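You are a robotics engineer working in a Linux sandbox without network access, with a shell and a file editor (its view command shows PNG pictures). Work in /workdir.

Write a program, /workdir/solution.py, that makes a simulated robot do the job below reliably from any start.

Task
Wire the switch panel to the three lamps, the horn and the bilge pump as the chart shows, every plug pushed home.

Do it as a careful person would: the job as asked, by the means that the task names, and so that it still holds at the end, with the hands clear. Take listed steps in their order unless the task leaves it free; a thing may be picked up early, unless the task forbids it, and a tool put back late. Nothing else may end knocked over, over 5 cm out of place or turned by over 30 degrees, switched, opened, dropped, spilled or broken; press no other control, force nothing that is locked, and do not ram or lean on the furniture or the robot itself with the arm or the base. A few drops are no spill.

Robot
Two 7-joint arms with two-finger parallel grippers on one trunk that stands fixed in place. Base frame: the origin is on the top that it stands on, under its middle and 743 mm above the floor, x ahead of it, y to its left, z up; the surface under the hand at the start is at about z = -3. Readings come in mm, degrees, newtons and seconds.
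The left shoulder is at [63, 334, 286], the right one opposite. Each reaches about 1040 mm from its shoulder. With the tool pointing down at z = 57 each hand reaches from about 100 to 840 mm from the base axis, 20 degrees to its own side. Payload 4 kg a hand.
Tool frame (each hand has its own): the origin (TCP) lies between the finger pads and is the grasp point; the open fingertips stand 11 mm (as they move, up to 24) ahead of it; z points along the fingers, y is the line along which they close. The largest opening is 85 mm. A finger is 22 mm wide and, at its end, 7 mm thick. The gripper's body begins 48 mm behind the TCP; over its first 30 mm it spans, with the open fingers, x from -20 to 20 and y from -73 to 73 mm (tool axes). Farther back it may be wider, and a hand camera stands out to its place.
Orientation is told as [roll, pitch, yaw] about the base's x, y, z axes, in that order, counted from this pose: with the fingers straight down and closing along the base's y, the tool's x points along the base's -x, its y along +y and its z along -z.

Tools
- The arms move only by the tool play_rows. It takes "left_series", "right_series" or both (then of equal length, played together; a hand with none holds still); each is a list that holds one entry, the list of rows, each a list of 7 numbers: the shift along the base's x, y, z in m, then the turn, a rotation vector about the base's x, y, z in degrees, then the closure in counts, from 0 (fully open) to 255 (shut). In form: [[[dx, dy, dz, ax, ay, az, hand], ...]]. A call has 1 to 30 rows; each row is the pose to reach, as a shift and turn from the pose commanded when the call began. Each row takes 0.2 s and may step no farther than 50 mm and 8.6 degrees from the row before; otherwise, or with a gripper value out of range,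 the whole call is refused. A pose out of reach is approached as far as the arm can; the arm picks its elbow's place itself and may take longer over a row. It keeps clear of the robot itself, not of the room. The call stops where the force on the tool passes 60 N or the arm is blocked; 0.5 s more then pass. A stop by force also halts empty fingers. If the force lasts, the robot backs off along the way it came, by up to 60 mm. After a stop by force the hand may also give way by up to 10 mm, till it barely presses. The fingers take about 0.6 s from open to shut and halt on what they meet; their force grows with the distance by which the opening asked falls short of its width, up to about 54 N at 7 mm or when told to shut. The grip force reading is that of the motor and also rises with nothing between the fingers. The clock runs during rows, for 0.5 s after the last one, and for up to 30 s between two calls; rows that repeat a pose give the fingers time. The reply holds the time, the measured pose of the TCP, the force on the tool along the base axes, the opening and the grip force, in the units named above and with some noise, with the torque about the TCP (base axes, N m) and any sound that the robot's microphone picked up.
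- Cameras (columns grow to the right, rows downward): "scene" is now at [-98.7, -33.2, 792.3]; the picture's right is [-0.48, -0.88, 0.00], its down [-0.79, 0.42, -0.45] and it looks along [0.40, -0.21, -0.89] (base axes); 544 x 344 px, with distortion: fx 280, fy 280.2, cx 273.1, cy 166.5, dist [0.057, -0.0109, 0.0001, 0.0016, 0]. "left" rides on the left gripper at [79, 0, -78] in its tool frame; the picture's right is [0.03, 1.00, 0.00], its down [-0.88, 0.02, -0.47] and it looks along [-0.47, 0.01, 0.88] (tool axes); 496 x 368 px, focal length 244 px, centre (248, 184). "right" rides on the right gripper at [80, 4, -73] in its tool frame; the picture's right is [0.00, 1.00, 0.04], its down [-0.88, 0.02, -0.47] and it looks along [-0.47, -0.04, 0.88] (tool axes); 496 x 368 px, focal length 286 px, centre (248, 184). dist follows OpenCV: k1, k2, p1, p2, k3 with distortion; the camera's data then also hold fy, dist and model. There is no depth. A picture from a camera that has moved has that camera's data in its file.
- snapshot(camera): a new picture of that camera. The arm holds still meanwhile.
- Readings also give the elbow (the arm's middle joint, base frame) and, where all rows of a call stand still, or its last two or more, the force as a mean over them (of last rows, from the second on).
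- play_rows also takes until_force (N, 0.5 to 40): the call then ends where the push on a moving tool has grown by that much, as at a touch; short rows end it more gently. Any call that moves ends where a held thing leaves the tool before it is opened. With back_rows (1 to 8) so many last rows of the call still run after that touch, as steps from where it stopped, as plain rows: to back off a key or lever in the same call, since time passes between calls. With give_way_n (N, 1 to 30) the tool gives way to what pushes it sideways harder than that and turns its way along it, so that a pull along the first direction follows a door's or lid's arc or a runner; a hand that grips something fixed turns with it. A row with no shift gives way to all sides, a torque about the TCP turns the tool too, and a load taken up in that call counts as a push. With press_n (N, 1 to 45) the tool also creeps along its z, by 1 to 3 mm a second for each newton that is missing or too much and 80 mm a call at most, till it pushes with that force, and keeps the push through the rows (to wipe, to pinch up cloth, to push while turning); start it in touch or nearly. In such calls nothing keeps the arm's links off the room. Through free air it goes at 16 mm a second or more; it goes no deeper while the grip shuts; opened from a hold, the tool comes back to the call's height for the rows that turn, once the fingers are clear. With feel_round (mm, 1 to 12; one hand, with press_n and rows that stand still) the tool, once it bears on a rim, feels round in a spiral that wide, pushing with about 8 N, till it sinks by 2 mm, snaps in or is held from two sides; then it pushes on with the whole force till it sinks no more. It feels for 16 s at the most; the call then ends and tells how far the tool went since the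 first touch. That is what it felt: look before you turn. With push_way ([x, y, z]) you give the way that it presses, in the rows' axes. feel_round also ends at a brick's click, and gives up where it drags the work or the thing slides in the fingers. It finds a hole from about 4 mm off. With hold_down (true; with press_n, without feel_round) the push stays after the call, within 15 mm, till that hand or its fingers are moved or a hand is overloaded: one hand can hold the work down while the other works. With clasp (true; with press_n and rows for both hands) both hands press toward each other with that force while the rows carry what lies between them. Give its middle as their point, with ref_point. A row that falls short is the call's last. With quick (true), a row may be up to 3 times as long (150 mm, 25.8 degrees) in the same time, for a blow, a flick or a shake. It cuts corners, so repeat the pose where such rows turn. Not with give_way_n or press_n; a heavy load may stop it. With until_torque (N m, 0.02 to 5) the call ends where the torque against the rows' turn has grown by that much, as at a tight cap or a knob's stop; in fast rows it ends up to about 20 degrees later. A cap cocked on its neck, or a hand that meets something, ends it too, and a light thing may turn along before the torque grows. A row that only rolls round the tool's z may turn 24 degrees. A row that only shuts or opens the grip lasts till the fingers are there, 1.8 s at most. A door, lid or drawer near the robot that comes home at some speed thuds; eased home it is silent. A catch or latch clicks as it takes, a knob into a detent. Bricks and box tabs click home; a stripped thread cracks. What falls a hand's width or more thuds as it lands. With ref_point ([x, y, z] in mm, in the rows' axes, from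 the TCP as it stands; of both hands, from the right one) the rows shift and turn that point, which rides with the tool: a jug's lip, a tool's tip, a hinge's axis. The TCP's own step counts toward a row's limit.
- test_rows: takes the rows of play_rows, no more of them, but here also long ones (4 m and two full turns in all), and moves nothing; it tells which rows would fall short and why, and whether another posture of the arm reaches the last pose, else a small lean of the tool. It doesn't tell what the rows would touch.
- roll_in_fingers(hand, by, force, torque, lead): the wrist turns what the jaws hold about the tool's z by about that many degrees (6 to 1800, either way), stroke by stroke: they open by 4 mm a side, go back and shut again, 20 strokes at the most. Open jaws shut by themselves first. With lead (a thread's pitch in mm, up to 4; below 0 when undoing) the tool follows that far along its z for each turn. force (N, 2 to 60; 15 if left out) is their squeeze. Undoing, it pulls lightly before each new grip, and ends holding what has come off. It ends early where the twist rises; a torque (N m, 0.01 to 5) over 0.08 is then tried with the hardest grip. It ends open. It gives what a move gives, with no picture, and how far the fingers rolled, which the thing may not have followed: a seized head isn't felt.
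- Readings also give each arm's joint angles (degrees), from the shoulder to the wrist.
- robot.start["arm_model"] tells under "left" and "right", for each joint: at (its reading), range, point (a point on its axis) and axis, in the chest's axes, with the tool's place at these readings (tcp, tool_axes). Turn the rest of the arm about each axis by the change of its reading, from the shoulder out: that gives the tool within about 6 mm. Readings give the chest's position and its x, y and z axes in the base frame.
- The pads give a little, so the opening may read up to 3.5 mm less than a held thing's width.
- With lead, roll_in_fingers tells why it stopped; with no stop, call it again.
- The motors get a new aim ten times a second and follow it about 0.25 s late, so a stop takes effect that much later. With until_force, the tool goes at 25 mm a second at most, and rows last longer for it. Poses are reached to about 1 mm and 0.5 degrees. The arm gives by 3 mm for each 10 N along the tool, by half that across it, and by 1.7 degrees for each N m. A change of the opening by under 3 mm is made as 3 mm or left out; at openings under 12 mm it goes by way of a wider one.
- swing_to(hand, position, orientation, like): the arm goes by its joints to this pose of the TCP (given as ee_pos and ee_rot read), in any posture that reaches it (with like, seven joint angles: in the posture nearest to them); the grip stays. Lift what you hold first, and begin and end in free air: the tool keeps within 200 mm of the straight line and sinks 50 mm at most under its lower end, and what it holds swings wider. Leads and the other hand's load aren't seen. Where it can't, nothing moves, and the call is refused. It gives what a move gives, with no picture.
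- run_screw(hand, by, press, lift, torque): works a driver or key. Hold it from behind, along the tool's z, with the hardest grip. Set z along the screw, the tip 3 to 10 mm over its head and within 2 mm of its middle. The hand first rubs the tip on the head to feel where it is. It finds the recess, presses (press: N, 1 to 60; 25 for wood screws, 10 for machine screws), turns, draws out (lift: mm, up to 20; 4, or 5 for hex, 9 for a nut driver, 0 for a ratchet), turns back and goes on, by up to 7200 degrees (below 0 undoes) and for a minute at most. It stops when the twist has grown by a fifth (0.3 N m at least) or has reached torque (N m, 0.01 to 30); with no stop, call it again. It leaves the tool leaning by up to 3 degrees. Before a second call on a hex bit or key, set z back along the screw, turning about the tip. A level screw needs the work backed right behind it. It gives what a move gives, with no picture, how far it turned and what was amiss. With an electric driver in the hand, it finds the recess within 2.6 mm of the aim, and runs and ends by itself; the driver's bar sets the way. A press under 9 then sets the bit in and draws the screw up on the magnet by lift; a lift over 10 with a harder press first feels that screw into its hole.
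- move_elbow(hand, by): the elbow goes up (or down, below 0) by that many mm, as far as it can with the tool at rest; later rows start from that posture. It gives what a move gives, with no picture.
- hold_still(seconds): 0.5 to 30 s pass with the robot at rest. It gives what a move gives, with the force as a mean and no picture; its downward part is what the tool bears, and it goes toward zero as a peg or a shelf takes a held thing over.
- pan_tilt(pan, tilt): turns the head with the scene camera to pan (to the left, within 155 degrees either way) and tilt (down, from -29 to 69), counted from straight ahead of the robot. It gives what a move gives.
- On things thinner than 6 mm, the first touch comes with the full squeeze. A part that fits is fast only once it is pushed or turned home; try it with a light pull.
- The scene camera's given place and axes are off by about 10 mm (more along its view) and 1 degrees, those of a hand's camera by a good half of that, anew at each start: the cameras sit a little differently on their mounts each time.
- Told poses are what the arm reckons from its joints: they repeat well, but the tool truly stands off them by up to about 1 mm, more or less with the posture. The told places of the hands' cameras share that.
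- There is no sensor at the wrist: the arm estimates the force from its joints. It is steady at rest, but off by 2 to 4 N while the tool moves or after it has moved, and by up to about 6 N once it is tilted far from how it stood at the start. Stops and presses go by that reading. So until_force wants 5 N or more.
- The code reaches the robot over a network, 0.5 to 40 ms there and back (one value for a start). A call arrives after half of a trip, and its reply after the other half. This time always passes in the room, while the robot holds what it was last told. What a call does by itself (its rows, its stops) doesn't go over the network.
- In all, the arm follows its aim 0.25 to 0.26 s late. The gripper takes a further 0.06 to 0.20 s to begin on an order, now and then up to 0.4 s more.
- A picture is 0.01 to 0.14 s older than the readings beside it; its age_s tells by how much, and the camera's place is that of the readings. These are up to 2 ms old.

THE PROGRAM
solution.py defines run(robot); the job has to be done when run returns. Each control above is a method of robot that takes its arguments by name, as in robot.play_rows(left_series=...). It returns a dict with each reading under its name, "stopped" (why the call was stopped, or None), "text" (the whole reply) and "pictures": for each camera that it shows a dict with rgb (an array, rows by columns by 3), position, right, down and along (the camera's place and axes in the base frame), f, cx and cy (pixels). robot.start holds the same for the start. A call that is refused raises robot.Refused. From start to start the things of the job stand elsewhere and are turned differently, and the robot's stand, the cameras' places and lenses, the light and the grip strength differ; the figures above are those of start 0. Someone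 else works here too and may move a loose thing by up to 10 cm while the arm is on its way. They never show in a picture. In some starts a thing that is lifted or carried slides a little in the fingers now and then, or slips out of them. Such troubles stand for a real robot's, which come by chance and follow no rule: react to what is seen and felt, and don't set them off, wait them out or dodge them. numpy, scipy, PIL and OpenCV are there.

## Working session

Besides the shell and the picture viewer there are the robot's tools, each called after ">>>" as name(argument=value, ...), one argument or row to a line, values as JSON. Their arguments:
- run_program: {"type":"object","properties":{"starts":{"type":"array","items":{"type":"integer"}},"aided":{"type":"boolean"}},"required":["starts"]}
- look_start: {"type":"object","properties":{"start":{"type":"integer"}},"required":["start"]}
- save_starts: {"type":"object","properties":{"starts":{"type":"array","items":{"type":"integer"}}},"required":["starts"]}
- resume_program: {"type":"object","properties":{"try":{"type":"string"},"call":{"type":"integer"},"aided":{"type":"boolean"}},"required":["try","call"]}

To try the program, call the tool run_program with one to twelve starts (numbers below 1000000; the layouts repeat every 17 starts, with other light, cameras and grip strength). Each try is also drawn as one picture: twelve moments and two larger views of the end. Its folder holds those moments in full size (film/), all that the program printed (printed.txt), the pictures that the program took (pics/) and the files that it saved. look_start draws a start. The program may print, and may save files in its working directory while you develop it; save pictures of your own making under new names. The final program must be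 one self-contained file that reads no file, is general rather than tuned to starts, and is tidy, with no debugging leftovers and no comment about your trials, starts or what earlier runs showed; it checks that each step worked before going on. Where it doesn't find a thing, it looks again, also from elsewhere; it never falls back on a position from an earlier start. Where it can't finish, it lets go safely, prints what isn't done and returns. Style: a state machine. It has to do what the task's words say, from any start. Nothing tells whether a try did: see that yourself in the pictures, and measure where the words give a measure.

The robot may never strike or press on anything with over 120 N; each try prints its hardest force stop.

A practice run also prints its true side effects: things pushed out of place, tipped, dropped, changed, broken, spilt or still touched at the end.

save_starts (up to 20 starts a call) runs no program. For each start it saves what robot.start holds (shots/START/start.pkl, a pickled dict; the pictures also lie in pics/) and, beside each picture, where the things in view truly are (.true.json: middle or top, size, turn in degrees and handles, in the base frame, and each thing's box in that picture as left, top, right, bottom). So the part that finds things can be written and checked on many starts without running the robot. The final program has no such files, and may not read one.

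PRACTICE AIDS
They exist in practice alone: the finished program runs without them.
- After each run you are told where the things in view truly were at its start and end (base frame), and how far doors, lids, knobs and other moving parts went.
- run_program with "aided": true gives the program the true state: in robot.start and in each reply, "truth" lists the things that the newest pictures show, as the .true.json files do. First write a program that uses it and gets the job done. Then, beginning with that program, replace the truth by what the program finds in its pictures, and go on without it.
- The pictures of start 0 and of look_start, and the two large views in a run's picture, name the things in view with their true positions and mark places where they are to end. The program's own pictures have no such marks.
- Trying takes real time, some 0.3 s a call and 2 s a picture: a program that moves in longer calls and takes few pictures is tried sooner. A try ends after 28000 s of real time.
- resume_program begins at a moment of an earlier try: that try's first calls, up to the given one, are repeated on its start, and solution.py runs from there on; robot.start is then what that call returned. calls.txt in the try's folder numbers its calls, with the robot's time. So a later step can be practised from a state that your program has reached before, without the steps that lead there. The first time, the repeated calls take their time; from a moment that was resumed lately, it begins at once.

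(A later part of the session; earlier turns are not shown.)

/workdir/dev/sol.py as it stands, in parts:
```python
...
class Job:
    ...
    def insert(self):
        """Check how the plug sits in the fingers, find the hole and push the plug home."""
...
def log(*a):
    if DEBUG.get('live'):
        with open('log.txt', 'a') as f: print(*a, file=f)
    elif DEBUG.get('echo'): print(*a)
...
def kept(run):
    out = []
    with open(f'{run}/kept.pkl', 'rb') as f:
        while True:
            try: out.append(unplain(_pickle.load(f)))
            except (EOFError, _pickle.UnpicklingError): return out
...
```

```bash
cd /workdir && cat src/50_leads.py src/60_plan.py
```

```text
# ---------------------------------------------------------------------------- the leads

# A plug at its nominal size. Its frame has its origin in the body's middle and x along the pin.
BODY_END, BODY_HALF, PIN_END, BOOT_END, CORD_RADIUS = 14.0, 7.7, 24.0, -25.0, 2.5
HUES = {"red": -6.0, "brown": -39.0, "yellow": -82.0, "green": -147.0}


class Sight:
    """A hand camera's view, sorted into maps of the leads' colours and of what is dark; NaN where hidden."""

    def __init__(self, view, board, hue_shift=0.0, hidden_value=np.nan):
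        self.view, self.hidden_value = view, hidden_value
        rgb = cv2.GaussianBlur(view.rgb.astype(np.float32), (0, 0), 0.6)
        self.hidden = view.outline(gripper_solids(view.tcp, view.tool, view.gap, 0.5)[1:])
        on_board = view.outline([board.world(box((PLANK[0][0] - 1, 600), PLANK[1], PLANK[2])), *board.blocks()])
        self.table = view.outline([board.world(box((-300, -20), (-340, 430), (0,)))]) & ~self.hidden
        rgb /= np.median(rgb[self.table if self.table.sum() > 500 else ~self.hidden], axis=0)
        tint = tint_of(rgb)
        self.hue = np.degrees(np.arctan2(tint[..., 1], tint[..., 0]))
        self.vividness = np.linalg.norm(tint, axis=-1) * ramp(rgb.max(axis=-1), 0.25, 0.45)
        grey = rgb.mean(axis=-1)
        bare = ((self.vividness < 0.13) & (grey > 0.55) & ~self.hidden & ~on_board).astype(np.float32)
        around = (cv2.blur(grey * bare, (45, 45)) + 1e-3) / (cv2.blur(bare, (45, 45)) + 1e-3)
        window = 2 * int(min(28 * view.focal[0] / (view.position[2] - board.origin[2]), 60)) + 1
        level = cv2.medianBlur(np.clip(160 * np.where(bare > 0, grey, around), 1, 255).astype(np.uint8), window)
        self.shade = grey * 160 / level
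        self.on_board = on_board
        self.sort(hue_shift)

    def sort(self, hue_shift):
        hues = np.array(list(HUES.values())) + hue_shift * np.array([1.0, 0.9, 0.4, 0.4])
        off = np.abs(wrap(self.hue[..., None] - hues))
        vivid = (off.min(axis=-1) < 30) * self.vividness
        self.maps = {colour: (off.argmin(axis=-1) == index) * ramp(vivid, *span) for index, (colour, span)
                     in enumerate(zip(HUES, ((0.2, 0.6), (0.14, 0.34), (0.25, 0.75), (0.18, 0.5))))}
        neutral = ramp(self.vividness, 0.24, 0.12)
        self.maps["white"] = ramp(self.shade, 1.09, 1.25) * neutral
        taken = np.max([*self.maps.values(), 2 * cv2.blur(self.maps["white"] ** 2, (3, 3))], axis=0)
        self.maps["taken"] = np.where(self.on_board, np.nan, taken)
        self.maps["dark"] = ramp(self.shade, 0.7, 0.48) * ramp(self.vividness, 0.5, 0.25)
        self.maps = {name: np.where(self.hidden, self.hidden_value, image).astype(np.float32)
                     for name, image in self.maps.items()}

    def at(self, name, points):
        return self.view.sample(self.maps[name], points, np.nan)


def hue_shift_of(sights):
    """How far the red and the brown lead lie off their nominal hues."""
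    hues = np.concatenate([sight.hue[sight.table & (sight.vividness > 0.35)] for sight in sights])
    return max(np.arange(-16.0, 17.0), key=lambda shift: -0.01 * abs(shift) + sum(
        np.sqrt(np.exp(-((hues - HUES[colour] - shift) / 7) ** 2).sum()) for colour in ("red", "brown")))


@dataclass
class Plug:
    colour: str
    position: np.ndarray
    heading: float
    pitch: float = 0.0
    likeness: float = 0.0

    @property
    def frame(self):
        return turn("ZY", self.heading, self.pitch)

    def world(self, points):
        return self.position + points @ self.frame.T

    def surface(self):
        """Points on the body's edges and along the boot and the pin."""
        body = box(np.linspace(-BODY_END, BODY_END, 9), (-BODY_HALF, BODY_HALF), (-BODY_HALF, BODY_HALF))
        return self.world(np.vstack([body, box(np.linspace(BOOT_END, PIN_END, 13), (-3, 3), (0,))]))


def seat(board, colour, socket):
    """A plug as it stands when it is home in this socket."""
    return Plug(colour, board.sockets()[socket] - BODY_END * board.scale * along(board.heading), board.heading)


def plug_likeness(sights, colour, positions, frames, scale):
    """How well a plug at each of these poses explains the sights that show it whole, from 0 to 1."""
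    steps = np.linspace(-3.5, 3.5, 8)
    weights = -steps * np.exp(-steps ** 2 / 6)
    weights /= weights.clip(0).sum()
    rim = np.vstack([box((-10, -5, 0, 5, 10), (-BODY_HALF, BODY_HALF), (7,)), box((BODY_END,), (-4.5, 4.5), (7,)),
                     box((-BODY_END,), (-1.5, 1.5), (6,))])
    outward = np.where(np.abs(rim[:, :1]) == BODY_END, np.sign(rim) * (1, 0, 0), np.sign(rim) * (0, 1, 0))
    top, stub = box((-9, -3, 3, 9), (-4, 0, 4), (BODY_HALF,)), box((-28, -32), (-6.5, 0, 6.5), (1,))
    boot = box((-18.5, -20, -21.5), (-1, 1), (2,))
    total, count = np.zeros(len(positions)), np.zeros(len(positions))

    def at(sight, name, points):
        return sight.at(name, positions[:, None] + scale * points @ frames.transpose(0, 2, 1))

    for sight in sights:
        camera = ((sight.view.position - positions)[:, None] @ frames)[:, 0]
        edges = np.repeat(rim[None], len(positions), axis=0)
        if colour != "white":  # Only the top of a white plug stands out from the table.
            edges[:, :-2, 2] *= np.where(((camera[:, None] - rim) * outward).sum(axis=-1) > 0, -1, 1)[:, :-2]
        across = (edges[:, :, None] + steps[:, None] * outward[:, None]).reshape(len(positions), -1, 3)
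        contrast = at(sight, colour, across).reshape(len(positions), -1, len(steps)) @ weights
        cord = at(sight, colour, stub).reshape(-1, 2, 3).mean(axis=1)
        likeness = (0.4 * contrast.mean(axis=1) + 0.25 * at(sight, colour, top).mean(axis=1)
                    + 0.25 * at(sight, "dark", boot).mean(axis=1) + 0.1 * (cord.max(axis=1) - 2 * cord.min(axis=1)))
        weight = np.isfinite(likeness) / (camera ** 2).sum(axis=-1)
        total, count = total + weight * np.nan_to_num(likeness), count + weight
    return total / (count + 1e-12)


def fit_plug(sights, board, guess, steps=(2.0, 2.0, 2.0, 8.0, 6.0)):
    """The plug's pose near a guess; it lies flat on the table unless the sights show otherwise."""
    rest = board.origin[2] + BODY_HALF * board.scale

    def plug_at(p):
        return replace(guess, position=guess.position + turn("z", guess.heading) @ p[:3],
                       heading=guess.heading + p[3], pitch=guess.pitch + p[4])

    def score(p):
        plug = plug_at(p)
        lift, tilt = plug.position[2] - rest, abs(np.sin(np.radians(plug.pitch))) * BODY_END
        return (plug_likeness(sights, plug.colour, plug.position[None], plug.frame[None], board.scale)[0]
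                - 0.03 * np.tanh(abs(lift) / 3) - 0.03 * np.tanh(tilt / 3) - 0.05 * max(tilt - lift, 0))

    best, likeness = climb(score, np.zeros(5), steps, 4)
    return replace(plug_at(best), likeness=likeness)


class Survey:
    """What several sights show of the table before the board."""

    def __init__(self, sights, board, seated):
        self.sights, self.board = sights, board
        self.plugs = [plug for colour in COLOURS for plug in self.find_plugs(colour, seated)]

    def agreed(self, name, points, unseen=0.0, without=()):
        """The least value of a map among the nearer sights that show each point clear of the solids `without`."""
        values = np.array([sight.at(name, points) for sight in self.sights])
        away = np.array([np.linalg.norm((points - sight.view.position)[..., :2], axis=-1) for sight in self.sights])
        values[away > np.where(np.isnan(values), np.inf, away).min(axis=0) + 190] = np.nan
        for sight, value in zip(self.sights, values) if len(without) else ():
            value[sight.view.sample(sight.view.outline(without).astype(np.float32), points) > 0.5] = np.nan
        return np.nan_to_num(np.fmin.reduce(values), nan=unseen)

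    def layer(self, height, cell=2.0):
        return self.board.world(lattice((-14, 540, height), (-cell, 0, 0), (0, -cell, 0),
                                        int(380 / cell), int(1000 / cell)))

    def find_plugs(self, colour, seated):
        """The loose plugs of a colour; `seated` holds the plugs that are known to be in sockets."""
        known = [plug for plug in seated if plug.colour == colour]
        middles = []
        for height in BODY_HALF + np.array([0.0, 7.0, 15.0, 22.0, 29.0]) if len(known) < 2 else ():
            grid = self.layer(height)
            filled = cv2.blur(self.agreed(colour, grid + (BODY_HALF - 1) * UP), (5, 5))
            middles += list(grid[filled > 0.7][::1 if height == BODY_HALF else 3])
        if not middles:
            return []
        middles = np.array(middles[::1 + len(middles) // 1000])
        headings = np.tile(np.arange(0.0, 360.0, 15.0), len(middles))
        middles = np.repeat(middles, 24, axis=0)
        scores = plug_likeness(self.sights, colour, middles, turn("z", headings), self.board.scale)
        scores -= 0.08 * (self.board.local(middles)[:, 2] > BODY_HALF + 1)
        found = []
        for _ in range(4):
            for plug in known + found:
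                scores[np.linalg.norm(middles - plug.position, axis=-1) < 14] = 0
            best = scores.argmax()
            if scores[best] < 0.4 or len(known + found) == 2:
                break
            scores[np.linalg.norm(middles - middles[best], axis=-1) < 10] = 0
            plug = max((fit_plug(self.sights, self.board, Plug(colour, middles[best], headings[best] + about))
                        for about in (0, 180)), key=lambda fit: fit.likeness)
            if plug.likeness > 0.55 and all(np.linalg.norm(plug.position - other.position) > 13
                                            for other in known + found):
                found.append(plug)
        return found


# ---------------------------------------------------------------------------- planning

CORD_LENGTH = 330.0
GRIP_DEPTH, HOVER = 18.5, 58.0
# Places of the fingers along a plug: those that leave its front free to go home, and those that only move it.
FIRM_OFFSETS, LOOSE_OFFSETS = (-4.0, 0.0, -8.0, -12.0), (-4.0, 2.0, 8.0, 14.0, -10.0, -15.0, -19.0)
LEANS = sorted(itertools.product(range(-32, 33, 4), (0, -5, 5, -10, 10, -20, 20, -30, 30)),
               key=lambda lean: np.hypot(1.5 * lean[0], lean[1]))


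@dataclass
class Grip:
    """A way to take a plug, or a piece of cord given in the form of a plug."""
    arm: Arm
    plug: Plug
    pose: Pose
    gap: float
    cost: float
    width: float
    covered: bool = False


@dataclass
class Move:
    """What to do next: a grip, and the socket to take the plug to or else the place to leave it at."""
    cost: float
    grip: Grip
    socket: int = None
    place: Plug = None


def gripper_points(pose, gap):
    """Points along the edges of the gripper's solids."""
    solids = np.array(gripper_solids(pose.position, pose.axes, gap))
    shares = np.linspace(0, 1, 8)[:, None, None, None]
    return np.vstack([solids[0], (solids[1:, :4] * shares + solids[1:, 4:] * (1 - shares)).reshape(-1, 3)])


def meets_board(board, pose, gap, filled=()):
    """Whether the gripper would touch the board or the plugs in the `filled` sockets."""
    x, y, z = board.local(gripper_points(pose, gap)).T
    steps = ((PLANK[0][0] - 1.5, PLANK[2][1] + 2), (-1.5, BLOCK_TOP * board.scale + 3), (36, 122))
    beside = (y > PLANK[1][0]) & (y < PLANK[1][1])
    at_plug = (np.abs(y[:, None] - board.socket_ys()[list(filled)]) < 14).any(axis=1)
    return any((beside & (x > front) & (z < top)).any() for front, top in steps) or (
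        at_plug & (x > -42) & (z < SOCKET_HEIGHT + 12)).any()


def carrying(plug, hold, roll, pitch):
    """The tool's pose that puts a held plug here; `hold` is the plug's middle in the tool frame."""
    return Pose(plug.position - tool_axes(plug.heading, roll, pitch) @ hold, plug.heading, roll, pitch)


def roll_at(arm, board, plug, hold, pitch):
    """The least roll with which the arm brings a held plug to this place, or None."""
    for roll in sorted(range(-48, 49, 3), key=abs):
        pose = carrying(plug, hold, roll, pitch)
        if all(arm.reaches(pose.shifted(by * along(plug.heading))) for by in (6, -22)):
            return None if meets_board(board, pose, 26.0) else roll
    return None


class Planner:
    """Chooses the next move from a survey."""

    def __init__(self, survey, arms, wiring, filled, failures):
        self.survey, self.board, self.arms = survey, survey.board, arms
        self.wiring, self.filled, self.failures = wiring, filled, failures

    def wired_cord(self, colour):
        """About where a lead's cord lies once both its plugs are home, in the board's plane."""
        ends = self.board.socket_ys()[list(self.wiring[colour])]
        half, angles = np.ptp(ends) / 2, np.linspace(0, np.pi, 60)
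        sag = np.sqrt(max(2 * (CORD_LENGTH / np.pi) ** 2 - half ** 2, 0))
        return np.column_stack([-40 - sag * np.sin(angles), ends.mean() + half * np.cos(angles)])

    def cord_points(self, colour):
        points = [grid[self.survey.agreed(colour, grid) > 0.6] for grid in map(self.survey.layer, (CORD_RADIUS, 8))]
        points = np.vstack(points)
        return points[self.board.local(points)[:, 0] < PLANK[0][0] - 8]

    def obstacles(self, plug, width):
        """Taken points about a plug or a piece of cord, without its own, and whether another lead covers its front."""
        local = np.moveaxis(np.mgrid[3:49:5, -36:34:1.5, -33:34:1.5], 0, -1)[..., (1, 2, 0)]
        points = np.append(plug.position[:2], self.board.origin[2]) + local @ turn("z", plug.heading).T
        half = width / 2 + 3
        own = [plug.world(box((-18, 18), (-half, half), (-half, half))), plug.world(box((-36, 28), (-6, 6), (-6, 6)))]
        taken = [points[self.survey.agreed("taken", points, without=own) > 0.6]]
        taken += [other.surface() for other in self.survey.plugs if other is not plug]
        over = points[3:][(np.abs(local[3:, ..., :2] - (12, 0)) < (12, 6)).all(axis=-1)][None]
        covering = sum((self.survey.agreed(other, over) > 0.8).sum() for other in COLOURS if other != plug.colour)
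        return np.vstack(taken), covering > 5

    def placement(self, arm, plug, width, offsets, lean, obstacles):
        """The best grip with the tool at this lean, or None where the fingers find no room."""
        points, covered = obstacles
        roll, pitch = lean[0], lean[1] + plug.pitch
        axes, grips = tool_axes(plug.heading, roll, pitch), []
        for offset, left, right in itertools.product(offsets, (7.0, 4.5, 2.5), (7.0, 4.5, 2.5)):
            gap = width + left + right
            middle = plug.position + offset * plug.frame[:, 0] + (left - right) / 2 * axes[:, 1]
            corner = np.abs(axes[2, :2]) @ (11, gap / 2 + 7)
            room = middle[2] - self.board.origin[2] - corner - (1.8 if width > 10 else 0.8)
            depth = max(GRIP_DEPTH, finger_reach(width) - room / -axes[2, 2])
            tcp = middle - depth * axes[:, 2]
            x, y, z = ((points - tcp) @ axes).T
            above = finger_reach(gap) - z
            distance = np.maximum(np.abs(x) - 11, np.abs(y) - gap / 2 - 7 - 0.12 * above)[above > -3]
            clearance = distance.min(initial=8.0)
            if clearance > 0 and depth < finger_reach(width) + (2 if width > 10 else -0.5):
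                cost = (1.2 / (clearance + 1) + 0.8 / left + 0.8 / right + abs(offset - offsets[0]) / 20
                        + np.hypot(1.5 * lean[0], lean[1]) / 25 + self.past_failures(arm, tcp)
                        + wrist_distance(arm.hand, tcp, axes) / 2000)
                grips.append(Grip(arm, plug, Pose(tcp, plug.heading, roll, pitch), gap, cost, width, covered))
        return next((grip for grip in sorted(grips, key=lambda grip: grip.cost)
                     if not meets_board(self.board, grip.pose, grip.gap, self.filled) and arm.reaches(grip.pose)), None)

    def past_failures(self, arm, position):
        distances = [(np.linalg.norm(position - place), hand) for hand, place in self.failures]
        return sum((1.5 * (distance < 5) + (distance < 30)) * (1 if hand == arm.hand else 0.6)
                   for distance, hand in distances)

    def best_grip(self, arm, plug, width, offsets, obstacles, suits=lambda pitch: True):
        """The grip with the least lean that the arm reaches and whose pitch suits what is to follow."""
        def free(lean):
            poses = [carrying(plug, (offset, 0, GRIP_DEPTH + 2), *lean) for offset in (min(offsets), max(offsets))]
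            return any(arm.reaches(pose) and not meets_board(self.board, pose, width + 5) for pose in poses)

        leans = (lean for lean in LEANS if suits(lean[1]) and free(lean))
        grips = (self.placement(arm, plug, width, offsets, lean, obstacles) for lean in itertools.islice(leans, 3))
        return min(filter(None, grips), key=lambda grip: grip.cost, default=None)

    def blockers(self, socket, plug):
        """The other loose plugs that lie under a socket's plug."""
        place = (-25, self.board.socket_ys()[socket])
        return [other for other in self.survey.plugs
                if other is not plug and (np.abs(self.board.local(other.position)[:2] - place) < (40, 34)).all()]

    def order_cost(self, plug, socket):
        """How much it hinders the rest of the job to take this plug to this socket now."""
        ys = self.board.socket_ys()
        twin = sum(self.wiring[plug.colour]) - socket
        cost = 8.0 * len(self.blockers(socket, plug))
        if twin in self.filled:
            return cost - 5
        cord, y = self.wired_cord(plug.colour), self.board.local(plug.position)[1]
        for other in self.survey.plugs:
            place = self.board.local(other.position)[:2]
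            if other.colour != plug.colour:
                cost += 1.5 * ramp(np.linalg.norm(cord - place, axis=1).min(), 40, 15)
            elif other is not plug:
                ahead = plug.frame[:, 0] + other.frame[:, 0] + 0.5 * along(self.board.heading)
                on_the_left = np.cross(ahead, plug.position - other.position)[2]
                cost += 2.0 * ramp(on_the_left * np.sign(ys[socket] - ys[twin]), 20, -20)
                cost += 2.0 * ramp((ys[socket] - place[1]) * np.sign(ys[socket] - ys[twin]), 40, -20)
        hindering = [other for other in self.blockers(twin, plug) if other.colour != plug.colour]
        return cost + 3.0 * len(hindering) + abs(ys[socket] - y) / 1000

    def wiring_moves(self, plug, obstacles):
        width, hold = 2 * BODY_HALF * self.board.scale, (FIRM_OFFSETS[0], 0, GRIP_DEPTH)
        for socket, arm in itertools.product(set(self.wiring[plug.colour]) - set(self.filled), self.arms):
            target = seat(self.board, plug.colour, socket)
            rolls = functools.cache(functools.partial(roll_at, arm, self.board, target, hold))
            grip = self.best_grip(arm, plug, width, FIRM_OFFSETS, obstacles, lambda pitch: rolls(pitch) is not None)
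            if grip and not grip.covered and abs(grip.pose.roll) <= 16:
                roll = rolls(round(grip.pose.pitch - plug.pitch))
                yield Move(grip.cost + abs(roll) / 25 + self.order_cost(plug, socket), grip, socket)

    def free_place(self, grip):
        """A place near by where the gripped plug can be left and taken again with ease."""
        plug, cell = grip.plug, 2.0
        grid = self.survey.layer(5.0, cell)
        taken = np.max([self.survey.agreed("taken", grid + z * UP, 1.0) for z in (-2, 5, 15, 25)], axis=0) > 0.6
        way = np.linalg.norm((grid - plug.position)[..., :2], axis=-1)
        taken &= ~((way < 45) & (np.abs((grid - plug.position) @ plug.frame[:, 1]) < 11))
        costs = 6 * ramp(ndimage.distance_transform_edt(~taken) * cell, 38, 12) + way / 90 + 4 * (way < 35)
        flat = self.board.local(grid)[..., :2]
        costs += 8 * ramp(flat[..., 0], -85, -55) + 2 * ramp(flat[..., 0], -200, -300)
        for colour, sockets in self.wiring.items():
            home = [socket for socket in sockets if socket in self.filled]
            if colour != plug.colour:
                costs += (0.5 + len(home)) * ramp(cKDTree(self.wired_cord(colour)).query(flat)[0], 45, 15)
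            elif home:
                reach = np.linalg.norm(flat - (-40, self.board.socket_ys()[home[0]]), axis=-1)
                costs += 8 * ramp(reach, CORD_LENGTH - 110, CORD_LENGTH - 50)
        heading = self.board.heading + float(np.clip(wrap(plug.heading - self.board.heading), -45, 45))
        hold = (plug.position - grip.pose.position) @ grip.pose.axes
        places = grid[::4, ::4].reshape(-1, 3)[np.argsort(costs[::4, ::4], axis=None)]
        places = (Plug(plug.colour, place + (BODY_HALF * self.board.scale - 5) * UP, heading) for place in places)
        return next((place for place in places
                     if grip.arm.reaches(carrying(place, hold, 0, grip.pose.pitch - plug.pitch))
                     and grip.arm.reaches(carrying(place, hold, 0, 0))), None)

    def shifting_moves(self, plug, obstacles, cost):
        for arm in self.arms:
            grip = self.best_grip(arm, plug, 2 * BODY_HALF * self.board.scale, LOOSE_OFFSETS, obstacles)
            place = grip and self.free_place(grip)
            if place:
                yield Move(cost + 0.5 * grip.cost, grip, place=place)

    def tugging_moves(self, colour, plug, cost):
        """Moves that draw a plug out by its cord, where it is hemmed in or, with no plug given, unseen."""
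        points = self.cord_points(colour)
        ends = [other for other in self.survey.plugs if other.colour == colour]
        ends += [seat(self.board, colour, socket) for socket in self.wiring[colour] if socket in self.filled]
        for end in ends:
            points = points[np.linalg.norm((points - end.position)[:, :2], axis=1) > (28 if end is plug else 45)]
        boot = plug and plug.position + (BOOT_END - 15) * plug.frame[:, 0]
        remoteness = np.linalg.norm(points - boot, axis=1) if plug else -self.board.local(points)[:, 0]
        tried = []
        for index in np.argsort(remoteness):
            if len(tried) == 16:
                break
            if any(np.linalg.norm(points[index] - place) < 14 for place in tried):
                continue
            tried.append(points[index])
            near = points[np.linalg.norm(points - points[index], axis=1) < 14]
            middle = near.mean(axis=0)
            if len(near) < 8 or np.linalg.norm((middle - points[index])[:2]) > 4:
                continue
            line = np.linalg.svd((near - middle)[:, :2])[2][0]
            heading = self.board.heading + float(wrap(2 * (heading_of(line) - self.board.heading))) / 2
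            piece = Plug(colour, np.append(middle[:2], self.board.origin[2] + CORD_RADIUS), heading)
            pull = self.board.world((-230, np.clip(self.board.local(middle)[1], -150, 250), 0)) - piece.position
            pull = pull / np.linalg.norm(pull) - (2 * along(plug.heading) if plug else 0)
            place = replace(piece, position=piece.position + 65 * along(heading_of(pull)))
            obstacles = self.obstacles(piece, 2 * CORD_RADIUS + 2)[0], False
            for arm in self.arms:
                grip = self.best_grip(arm, piece, 2 * CORD_RADIUS + 2, (0.0,), obstacles)
                if grip:
                    yield Move(cost + grip.cost + remoteness[index] / 60, grip, place=place)

    def next_move(self, active):
        """The cheapest move; changing from the `active` arm costs a little."""
        moves, stuck = [], []
        obstacles = {id(plug): self.obstacles(plug, 2 * BODY_HALF * self.board.scale) for plug in self.survey.plugs}
        for plug in self.survey.plugs:
            direct = list(self.wiring_moves(plug, obstacles[id(plug)]))
            begun = any(socket in self.filled for socket in self.wiring[plug.colour])
            moves += direct
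            if min((move.grip.cost for move in direct), default=np.inf) > 3:
                stuck.append((plug, -1.5 if begun else 5.0))
            elif begun:
                stuck += [(other, -1.5) for other in self.blockers(direct[0].socket, plug)]
        for plug, cost in stuck:
            if cost < min((move.cost for move in moves), default=np.inf):
                moves += self.shifting_moves(plug, obstacles[id(plug)], cost)
            if cost + 2 < min((move.cost for move in moves), default=np.inf):
                moves += self.tugging_moves(plug.colour, plug, cost + 1.5)
        for colour, sockets in self.wiring.items():
            known = sum(plug.colour == colour for plug in self.survey.plugs) + len(set(sockets) & set(self.filled))
            if known < 2 and min((move.cost for move in moves), default=np.inf) > 6:
                moves += self.tugging_moves(colour, None, 6.0)
        log_moves(self, moves)  # DEBUG
        return min(moves, key=lambda move: move.cost + 0.15 * (move.grip.arm is not active), default=None)
```

```bash
cd /workdir && ls runs | tail -8 && cat > /tmp/t.py <<'E'
import sys; sys.path.insert(0,'dev')
from sol import *
for s in (4,10):
    K=kept(f'runs/009_start{s}')
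    print(s,[k['tag'] for k in K][:30])
    print(''.join(l for l in open(f'runs/009_start{s}/log.txt') if not l.startswith('   #'))[:1500])
E
python3 /tmp/t.py; grep -n '#' runs/009_start10/log.txt | sed -n 1,60p | cut -c1-200
```

```text
007_start4
007_start5
007_start6
007_start8
008_start3
009_start1
009_start10
009_start4
4 ['socket', 'socket', 'socket', 'socket', 'socket', 'socket', 'socket', 'socket']
LOCATE
CALIBRATE
 sockets [0, 1, 2, 3, 4]
 sockets [1, 2, 3, 4]
 sockets [0, 1, 2, 3, 4]
 sockets [1, 2, 3, 4, 8]
 sockets [0, 1, 2, 3, 7]
 sockets [0, 1, 2, 3, 4, 8]
 sockets [0, 5, 6, 7]
 sockets [4, 8, 9]
 board [487.7 -12.   -7. ] -75.46278592606238 0.9794803935588638 0.04522575926670437 {'left': array([ 2.6,  0.6, -9.8, -0.1, -0.5,  0.3]), 'right': array([0., 0., 0., 0., 0., 0.])}
READ_CHART
TROUBLE a socket's label is hidden
RECOVER
READ_CHART
TROUBLE a socket's label is hidden
RECOVER
READ_CHART
TROUBLE a socket's label is hidden
RECOVER
READ_CHART
TROUBLE a socket's label is hidden
RECOVER
READ_CHART
TROUBLE a socket's label is hidden
RECOVER
READ_CHART
TROUBLE a socket's label is hidden
RECOVER
READ_CHART
TROUBLE a socket's label is hidden
RECOVER
READ_CHART
TROUBLE a socket's label is hidden
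RECOVER
READ_CHART
TROUBLE a socket's label is hidden
RECOVER
READ_CHART
TROUBLE a socket's label is hidden
RECOVER
READ_CHART
TROUBLE a socket's label is hidden
RECOVER
READ_CHART
TROUBLE a socket's label is hidden
RECOVER
READ_CHART
TROUBLE a socket's label is hidden
RECOVER
READ_CHART
TROUBLE a socket's label is hidden
RECOVER
READ_CHART
TROUBLE a socket's label is hidden
RECOVER
READ_CHART
TROUBLE a socket's label is hidden
RECOVER
READ_CHART
TROUBLE a socket's label is hidden
RECOVER
READ_CHART
TROUBLE a socket's label is hidden
RECOVER
READ_CHART
TROUBLE a socket's label is hidden
RECOVER
READ_CHART
TROUBLE a socket's label is hidden
RECOVER
READ_CHART
TROUBLE a socket's l
10 ['socket', 'socket', 'socket', 'socket', 'socket', 'socket', 'socket', 'socket', 'socket', 'socket', 'socket', 'socket', 'socket', 'socket']
LOCATE
CALIBRATE
 sockets [0, 1, 2, 3, 4]
 sockets [0, 1, 2, 3, 4]
 sockets [0, 1, 2, 3]
 sockets [1, 2, 3, 4, 8]
 sockets [0, 1, 2, 3, 7]
 sockets [0, 1, 2, 3, 4, 7]
 sockets [5, 6, 7]
 sockets [0, 1, 2, 3, 4]
 sockets [1, 2, 3, 4]
 sockets [0, 1, 2, 3]
 sockets [1, 2, 3, 4, 8, 9]
 sockets [0, 1, 2, 3, 7]
 sockets [0, 1, 2, 3, 4, 8]
 sockets [4, 8, 9]
 board [415.  -77.4  -2.5] -2.8386080773227107 1.0224896315812024 0.048063232570409925 {'left': array([-1.8,  1.3,  6. ,  0.2, -0.4, -0.2]), 'right': array([-0.7,  3.4,  1.6, -0.1,  0.4,  0.3])}
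READ_CHART
TROUBLE a socket's label is hidden
RECOVER
READ_CHART
TROUBLE a socket's label is hidden
RECOVER
READ_CHART
TROUBLE a socket's label is hidden
RECOVER
READ_CHART
TROUBLE a socket's label is hidden
RECOVER
READ_CHART
TROUBLE a socket's label is hidden
RECOVER
READ_CHART
TROUBLE a socket's label is hidden
RECOVER
READ_CHART
TROUBLE a socket's label is hidden
RECOVER
READ_CHART
TROUBLE a socket's label is hidden
RECOVER
READ_CHART
TROUBLE a socket's label is hidden
RECOVER
READ_CHART
TROUBLE a socket's label is hidden
RECOVER
READ_CHART
TROUBLE a socket's label is hidden
RECOVER
READ_CHART
TROUBLE a socket's label is hidden
RECOVER
READ_CHART
TROUBLE a socket's label is hidden
RECOVER
READ_CHART
TROUBLE a socket's label is hidden
RECOVER
READ_CHART
TROUBLE a socket's label is hidden
RECOVER
READ_CHART
TROUBLE a socket's label is hidden
RECOVER
READ_CHART
TROUBLE a socket's label is hidden
RECOVER
READ_CHART
TROUBLE a socket's la
2:   #2 t13.3 swing r [338.9, -524.7, 349.6] [-0.1, -0.1, -0.2] F [-0.4, -0.3, -0.1] g 85.3 q -93,37,-103,93,-143,-95,-9 sw 57   
3:   #3 t14.1 play_ r [337.8, -525.8, 350.6] [-0.1, -0.1, 0.3] F [-0.2, -0.2, -0.3] g 85.3 q -93,37,-103,93,-143,-95,-8 sw 57   
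4:   #4 t24.6 swing l [338.2, 524.7, 349.7] [-0.1, -0.3, -0.1] F [1.7, -1.7, 0.8] g 85.3 q -94,37,-103,93,-144,-95,-8 sw 57   
5:   #5 t25.4 play_ l [338.8, 525.7, 350.0] [-0.1, 0.3, -0.1] F [1.7, -1.3, 0.6] g 85.3 q -93,37,-102,92,-144,-95,-8 sw 57   
6:   #6 t26.4 pan_t r [337.8, -525.7, 350.6] [-0.1, -0.1, 0.3] F [-0.3, -0.2, -0.6] g 85.3 q -93,37,-103,93,-143,-95,-8 sw 57   
8:   #8 t32.6 play_ l [375.4, -84.7, 116.5] [0.2, -14.8, -2.7] F [0.6, -0.3, -1.5] g 85.3 q 32,44,-45,96,-125,-57,-99 sw 31   
10:   #10 t34.3 move_ l [375.5, -84.5, 116.5] [0.2, -14.8, -2.7] F [-0.9, -0.2, -0.1] g 85.3 q 23,55,-67,95,-109,-72,-108 sw 52   
11:   #11 t36.2 play_ l [374.8, -97.1, 116.8] [0.0, -14.8, 31.9] F [-0.1, 0.0, -0.3] g 85.3 q 32,56,-60,83,-118,-79,-134 sw 49   
13:   #13 t39.8 play_ l [386.0, -47.4, 115.3] [0.2, -14.9, -38.1] F [-1.6, 1.5, 3.0] g 85.3 q 8,57,-76,106,-103,-65,-74 sw 59   
15:   #15 t41.9 play_ l [372.0, -35.3, 111.2] [-26.0, -13.3, 3.7] F [-0.7, -0.7, 0.3] g 85.3 q -2,57,-78,124,-82,-49,-130 sw 59   
17:   #17 t44.2 play_ l [367.5, -106.5, 112.7] [26.1, -13.6, -9.6] F [1.8, 0.8, 0.6] g 85.3 q 44,65,-58,67,-113,-100,-94 sw 52   
19:   #19 t45.9 play_ l [318.9, -67.4, 119.6] [-0.1, -30.2, -3.0] F [-0.1, -0.1, -0.5] g 85.3 q 35,50,-63,111,-98,-75,-134 sw 45   
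21:   #21 t48.7 play_ l [368.8, 215.3, 131.1] [0.1, -15.0, -3.1] F [0.5, -0.3, 4.0] g 85.3 q -30,47,-89,134,-106,-62,-99 sw 55   
23:   #23 t52.0 play_ l [338.2, 525.2, 350.1] [-0.1, -0.1, -0.1] F [0.2, -2.0, -1.2] g 85.3 q -89,45,-111,93,-137,-103,-18 sw 72   
24:   #24 t55.9 play_ r [372.4, -70.8, 116.6] [0.2, -15.0, -2.7] F [-0.1, -1.6, -1.6] g 85.3 q 14,32,-47,119,-122,-43,-102 sw 25   
26:   #26 t58.1 move_ r [372.4, -70.9, 116.4] [0.2, -15.0, -2.8] F [0.6, -1.5, -0.9] g 85.3 q 1,50,-77,119,-106,-68,-117 sw 53   
27:   #27 t59.8 play_ r [380.1, -94.2, 113.4] [0.0, -15.1, 32.4] F [-0.3, -1.5, -0.1] g 85.3 q -13,56,-85,125,-100,-64,-80 sw 62   
29:   #29 t62.9 play_ r [386.6, -49.6, 112.5] [0.1, -14.7, -37.8] F [-0.9, -1.5, 0.6] g 85.3 q 11,51,-67,106,-115,-73,-142 sw 49   
31:   #31 t65.3 play_ r [374.7, -36.5, 106.6] [-25.5, -13.3, 3.6] F [-1.0, 0.1, -0.1] g 85.3 q 25,59,-64,95,-115,-93,-107 sw 53   
33:   #33 t67.9 play_ r [370.2, -106.3, 110.4] [25.6, -13.8, -9.4] F [-0.8, -2.1, 0.0] g 85.3 q -26,58,-86,139,-79,-50,-130 sw 65   
35:   #35 t69.9 play_ r [322.3, -69.1, 119.0] [0.0, -30.1, -2.8] F [-0.1, -1.0, -0.2] g 85.3 q 20,46,-72,132,-97,-75,-147 sw 47   
37:   #37 t72.9 play_ r [363.7, -313.5, 138.5] [0.1, -4.8, -2.6] F [0.6, -0.1, -0.6] g 85.3 q -50,61,-101,129,-114,-79,-83 sw 75   
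41:   #39 t75.0 move_ r [363.8, -313.5, 138.7] [-0.1, -4.9, -2.6] F [1.0, 0.3, -0.8] g 85.3 q -52,45,-89,129,-121,-61,-72 sw 54   
42:   #40 t76.5 play_ r [257.8, -300.3, 257.7] [-0.1, 4.5, -2.7] F [0.0, 0.6, -1.3] g 85.3 q -68,38,-117,122,-149,-82,-64 sw 56   
43:   #42 t78.1 play_ r [354.9, -134.8, 240.3] [-0.4, 25.3, -3.1] F [-0.2, 0.4, -0.6] g 85.3 q -15,49,-77,89,-154,-91,-67 sw 55   
44:   #44 t79.8 play_ r [274.8, 39.7, 258.2] [-0.1, 4.9, -3.0] F [0.8, -0.8, -1.3] g 85.3 q 15,38,-71,89,-148,-79,-92 sw 44   
45:   #46 t81.4 play_ r [370.5, 178.7, 240.4] [6.8, 25.0, 0.0] F [0.5, 1.1, -0.5] g 85.3 q 30,63,-67,41,-150,-98,-72 sw 61   
49:   #48 t82.6 play_ r [371.4, 178.7, 240.5] [6.8, 25.0, 0.0] F [0.6, 0.0, 0.3] g 85.3 q 30,63,-67,40,-150,-98,-72 sw 62   
50:   #50 t84.4 play_ r [275.1, 38.4, 257.8] [-0.1, 5.1, -3.0] F [0.4, -1.0, -0.4] g 85.3 q 15,37,-71,89,-148,-79,-92 sw 43   
51:   #52 t86.2 play_ r [355.5, -135.8, 241.2] [0.2, 25.3, -2.8] F [1.4, 0.8, 0.1] g 85.3 q -16,49,-77,89,-154,-91,-66 sw 55   
52:   #54 t88.0 play_ r [257.8, -301.1, 258.3] [0.1, 5.1, -2.7] F [0.4, 0.6, -0.5] g 85.3 q -69,37,-116,122,-150,-81,-61 sw 54   
56:   #56 t89.3 play_ r [257.5, -300.9, 258.3] [0.1, 5.0, -2.6] F [0.1, 1.2, -0.1] g 85.3 q -69,37,-116,122,-150,-81,-61 sw 54   
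57:   #58 t91.7 play_ r [355.0, -135.9, 242.1] [0.0, 24.7, -2.8] F [0.1, 0.7, -0.8] g 85.3 q -16,48,-77,89,-155,-90,-65 sw 54   
58:   #60 t93.3 play_ r [274.3, 40.1, 258.9] [-0.2, 4.7, -2.9] F [-0.7, -0.3, -1.5] g 85.3 q 16,37,-70,89,-149,-78,-91 sw 42   
59:   #62 t94.9 play_ r [370.5, 178.4, 239.5] [6.7, 25.1, 0.0] F [0.8, -0.1, -0.4] g 85.3 q 30,63,-65,40,-151,-98,-72 sw 60   
63:   #64 t96.9 play_ r [370.8, 179.4, 240.3] [6.8, 24.8, -0.1] F [0.2, -1.0, 0.1] g 85.3 q 30,62,-65,41,-151,-98,-72 sw 60   
64:   #66 t99.3 play_ r [274.8, 39.8, 258.7] [-0.2, 5.0, -2.8] F [1.0, -0.1, -0.2] g 85.3 q 16,37,-70,88,-149,-79,-91 sw 42   
65:   #68 t100.9 play_ r [355.3, -135.2, 241.3] [0.4, 25.3, -2.7] F [0.8, 1.0, -1.6] g 85.3 q -16,48,-76,89,-155,-90,-65 sw 55   
66:   #70 t102.6 play_ r [258.1, -300.2, 257.3] [0.2, 4.8, -2.6] F [1.1, -0.7, 0.5] g 85.3 q -71,36,-116,122,-151,-80,-59 sw 52   
70:   #72 t104.0 play_ r [258.5, -299.9, 258.4] [0.0, 5.1, -2.7] F [0.8, -0.8, 0.2] g 85.3 q -71,36,-115,121,-151,-80,-59 sw 51   
71:   #74 t106.4 play_ r [354.8, -135.9, 241.3] [-0.4, 24.8, -2.9] F [0.1, 1.1, -1.1] g 85.3 q -15,47,-74,89,-156,-90,-64 sw 52   
72:   #76 t108.2 play_ r [274.2, 38.3, 258.6] [-0.1, 5.0, -2.9] F [1.3, 0.4, 0.2] g 85.3 q 16,36,-68,89,-150,-78,-90 sw 40   
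73:   #78 t110.0 play_ r [370.7, 178.7, 239.9] [6.5, 24.8, 0.0] F [0.2, 1.6, -0.9] g 85.3 q 31,62,-64,40,-152,-98,-71 sw 58   
77:   #80 t111.2 play_ r [370.6, 178.4, 240.6] [6.6, 24.7, -0.1] F [0.0, 1.4, -1.3] g 85.3 q 31,62,-64,41,-152,-98,-71 sw 58   
78:   #82 t113.6 play_ r [275.3, 40.1, 258.1] [0.1, 5.1, -3.0] F [0.3, -0.5, -0.2] g 85.3 q 16,36,-68,89,-150,-78,-90 sw 41   
79:   #84 t115.2 play_ r [354.6, -135.1, 241.0] [0.3, 25.1, -2.8] F [1.0, 0.4, 0.4] g 85.3 q -15,47,-74,89,-156,-89,-64 sw 52   
80:   #86 t116.9 play_ r [257.9, -300.3, 258.0] [0.0, 4.6, -2.8] F [0.2, -0.1, 0.0] g 85.3 q -73,34,-115,122,-152,-78,-57 sw 48   
84:   #88 t118.9 play_ r [257.8, -301.3, 257.8] [-0.2, 4.9, -2.9] F [-0.3, 0.3, -0.4] g 85.3 q -73,34,-115,122,-152,-79,-57 sw 48   
85:   #90 t121.4 play_ r [355.0, -136.4, 241.5] [0.0, 25.1, -3.1] F [1.0, -0.1, -0.9] g 85.3 q -15,46,-73,89,-157,-89,-63 sw 50   
86:   #92 t123.0 play_ r [274.6, 38.7, 258.3] [-0.3, 5.1, -2.9] F [0.0, -0.1, -0.8] g 85.3 q 17,35,-66,89,-152,-77,-89 sw 39   
87:   #94 t124.6 play_ r [370.7, 178.7, 240.1] [6.3, 25.3, 0.1] F [1.2, 0.5, -1.2] g 85.3 q 31,63,-63,39,-152,-99,-71 sw 59   
91:   #96 t126.6 play_ r [371.1, 179.5, 239.4] [6.4, 25.0, 0.0] F [0.8, 0.4, -0.5] g 85.3 q 31,62,-63,40,-152,-98,-71 sw 59   
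92:   #98 t129.0 play_ r [275.0, 39.4, 258.5] [0.1, 4.9, -3.0] F [-0.3, -0.2, -0.6] g 85.3 q 16,35,-67,89,-151,-77,-89 sw 39   
93:   #100 t130.6 play_ r [354.7, -135.1, 240.9] [0.5, 25.3, -2.8] F [0.7, 0.2, -1.0] g 85.3 q -15,46,-73,89,-157,-89,-63 sw 51   
94:   #102 t132.3 play_ r [258.2, -300.3, 258.1] [0.3, 4.6, -2.6] F [1.4, 0.1, -1.1] g 85.3 q -75,32,-115,122,-153,-77,-54 sw 46   
98:   #104 t133.6 play_ r [258.7, -299.8, 258.4] [0.1, 4.9, -2.7] F [1.7, -0.3, -1.0] g 85.3 q -74,32,-115,122,-154,-77,-54 sw 46   
99:   #106 t136.3 play_ r [354.5, -136.1, 240.9] [-0.3, 25.1, -3.2] F [-1.2, 0.9, -0.6] g 85.3 q -14,45,-71,89,-158,-89,-62 sw 49   
100:   #108 t138.1 play_ r [274.3, 39.0, 258.7] [-0.1, 4.7, -2.7] F [0.4, -0.3, -0.5] g 85.3 q 17,34,-66,89,-152,-77,-88 sw 38   
101:   #110 t139.5 move_ r [274.5, 38.5, 258.8] [0.0, 4.8, -2.8] F [0.9, 0.4, -0.6] g 85.3 q 13,44,-82,89,-140,-84,-99 sw 54   
102:   #111 t141.0 play_ r [369.7, 178.2, 239.1] [6.4, 25.1, 0.0] F [1.1, -0.3, -1.6] g 85.3 q 29,66,-77,40,-141,-100,-76 sw 71   
```

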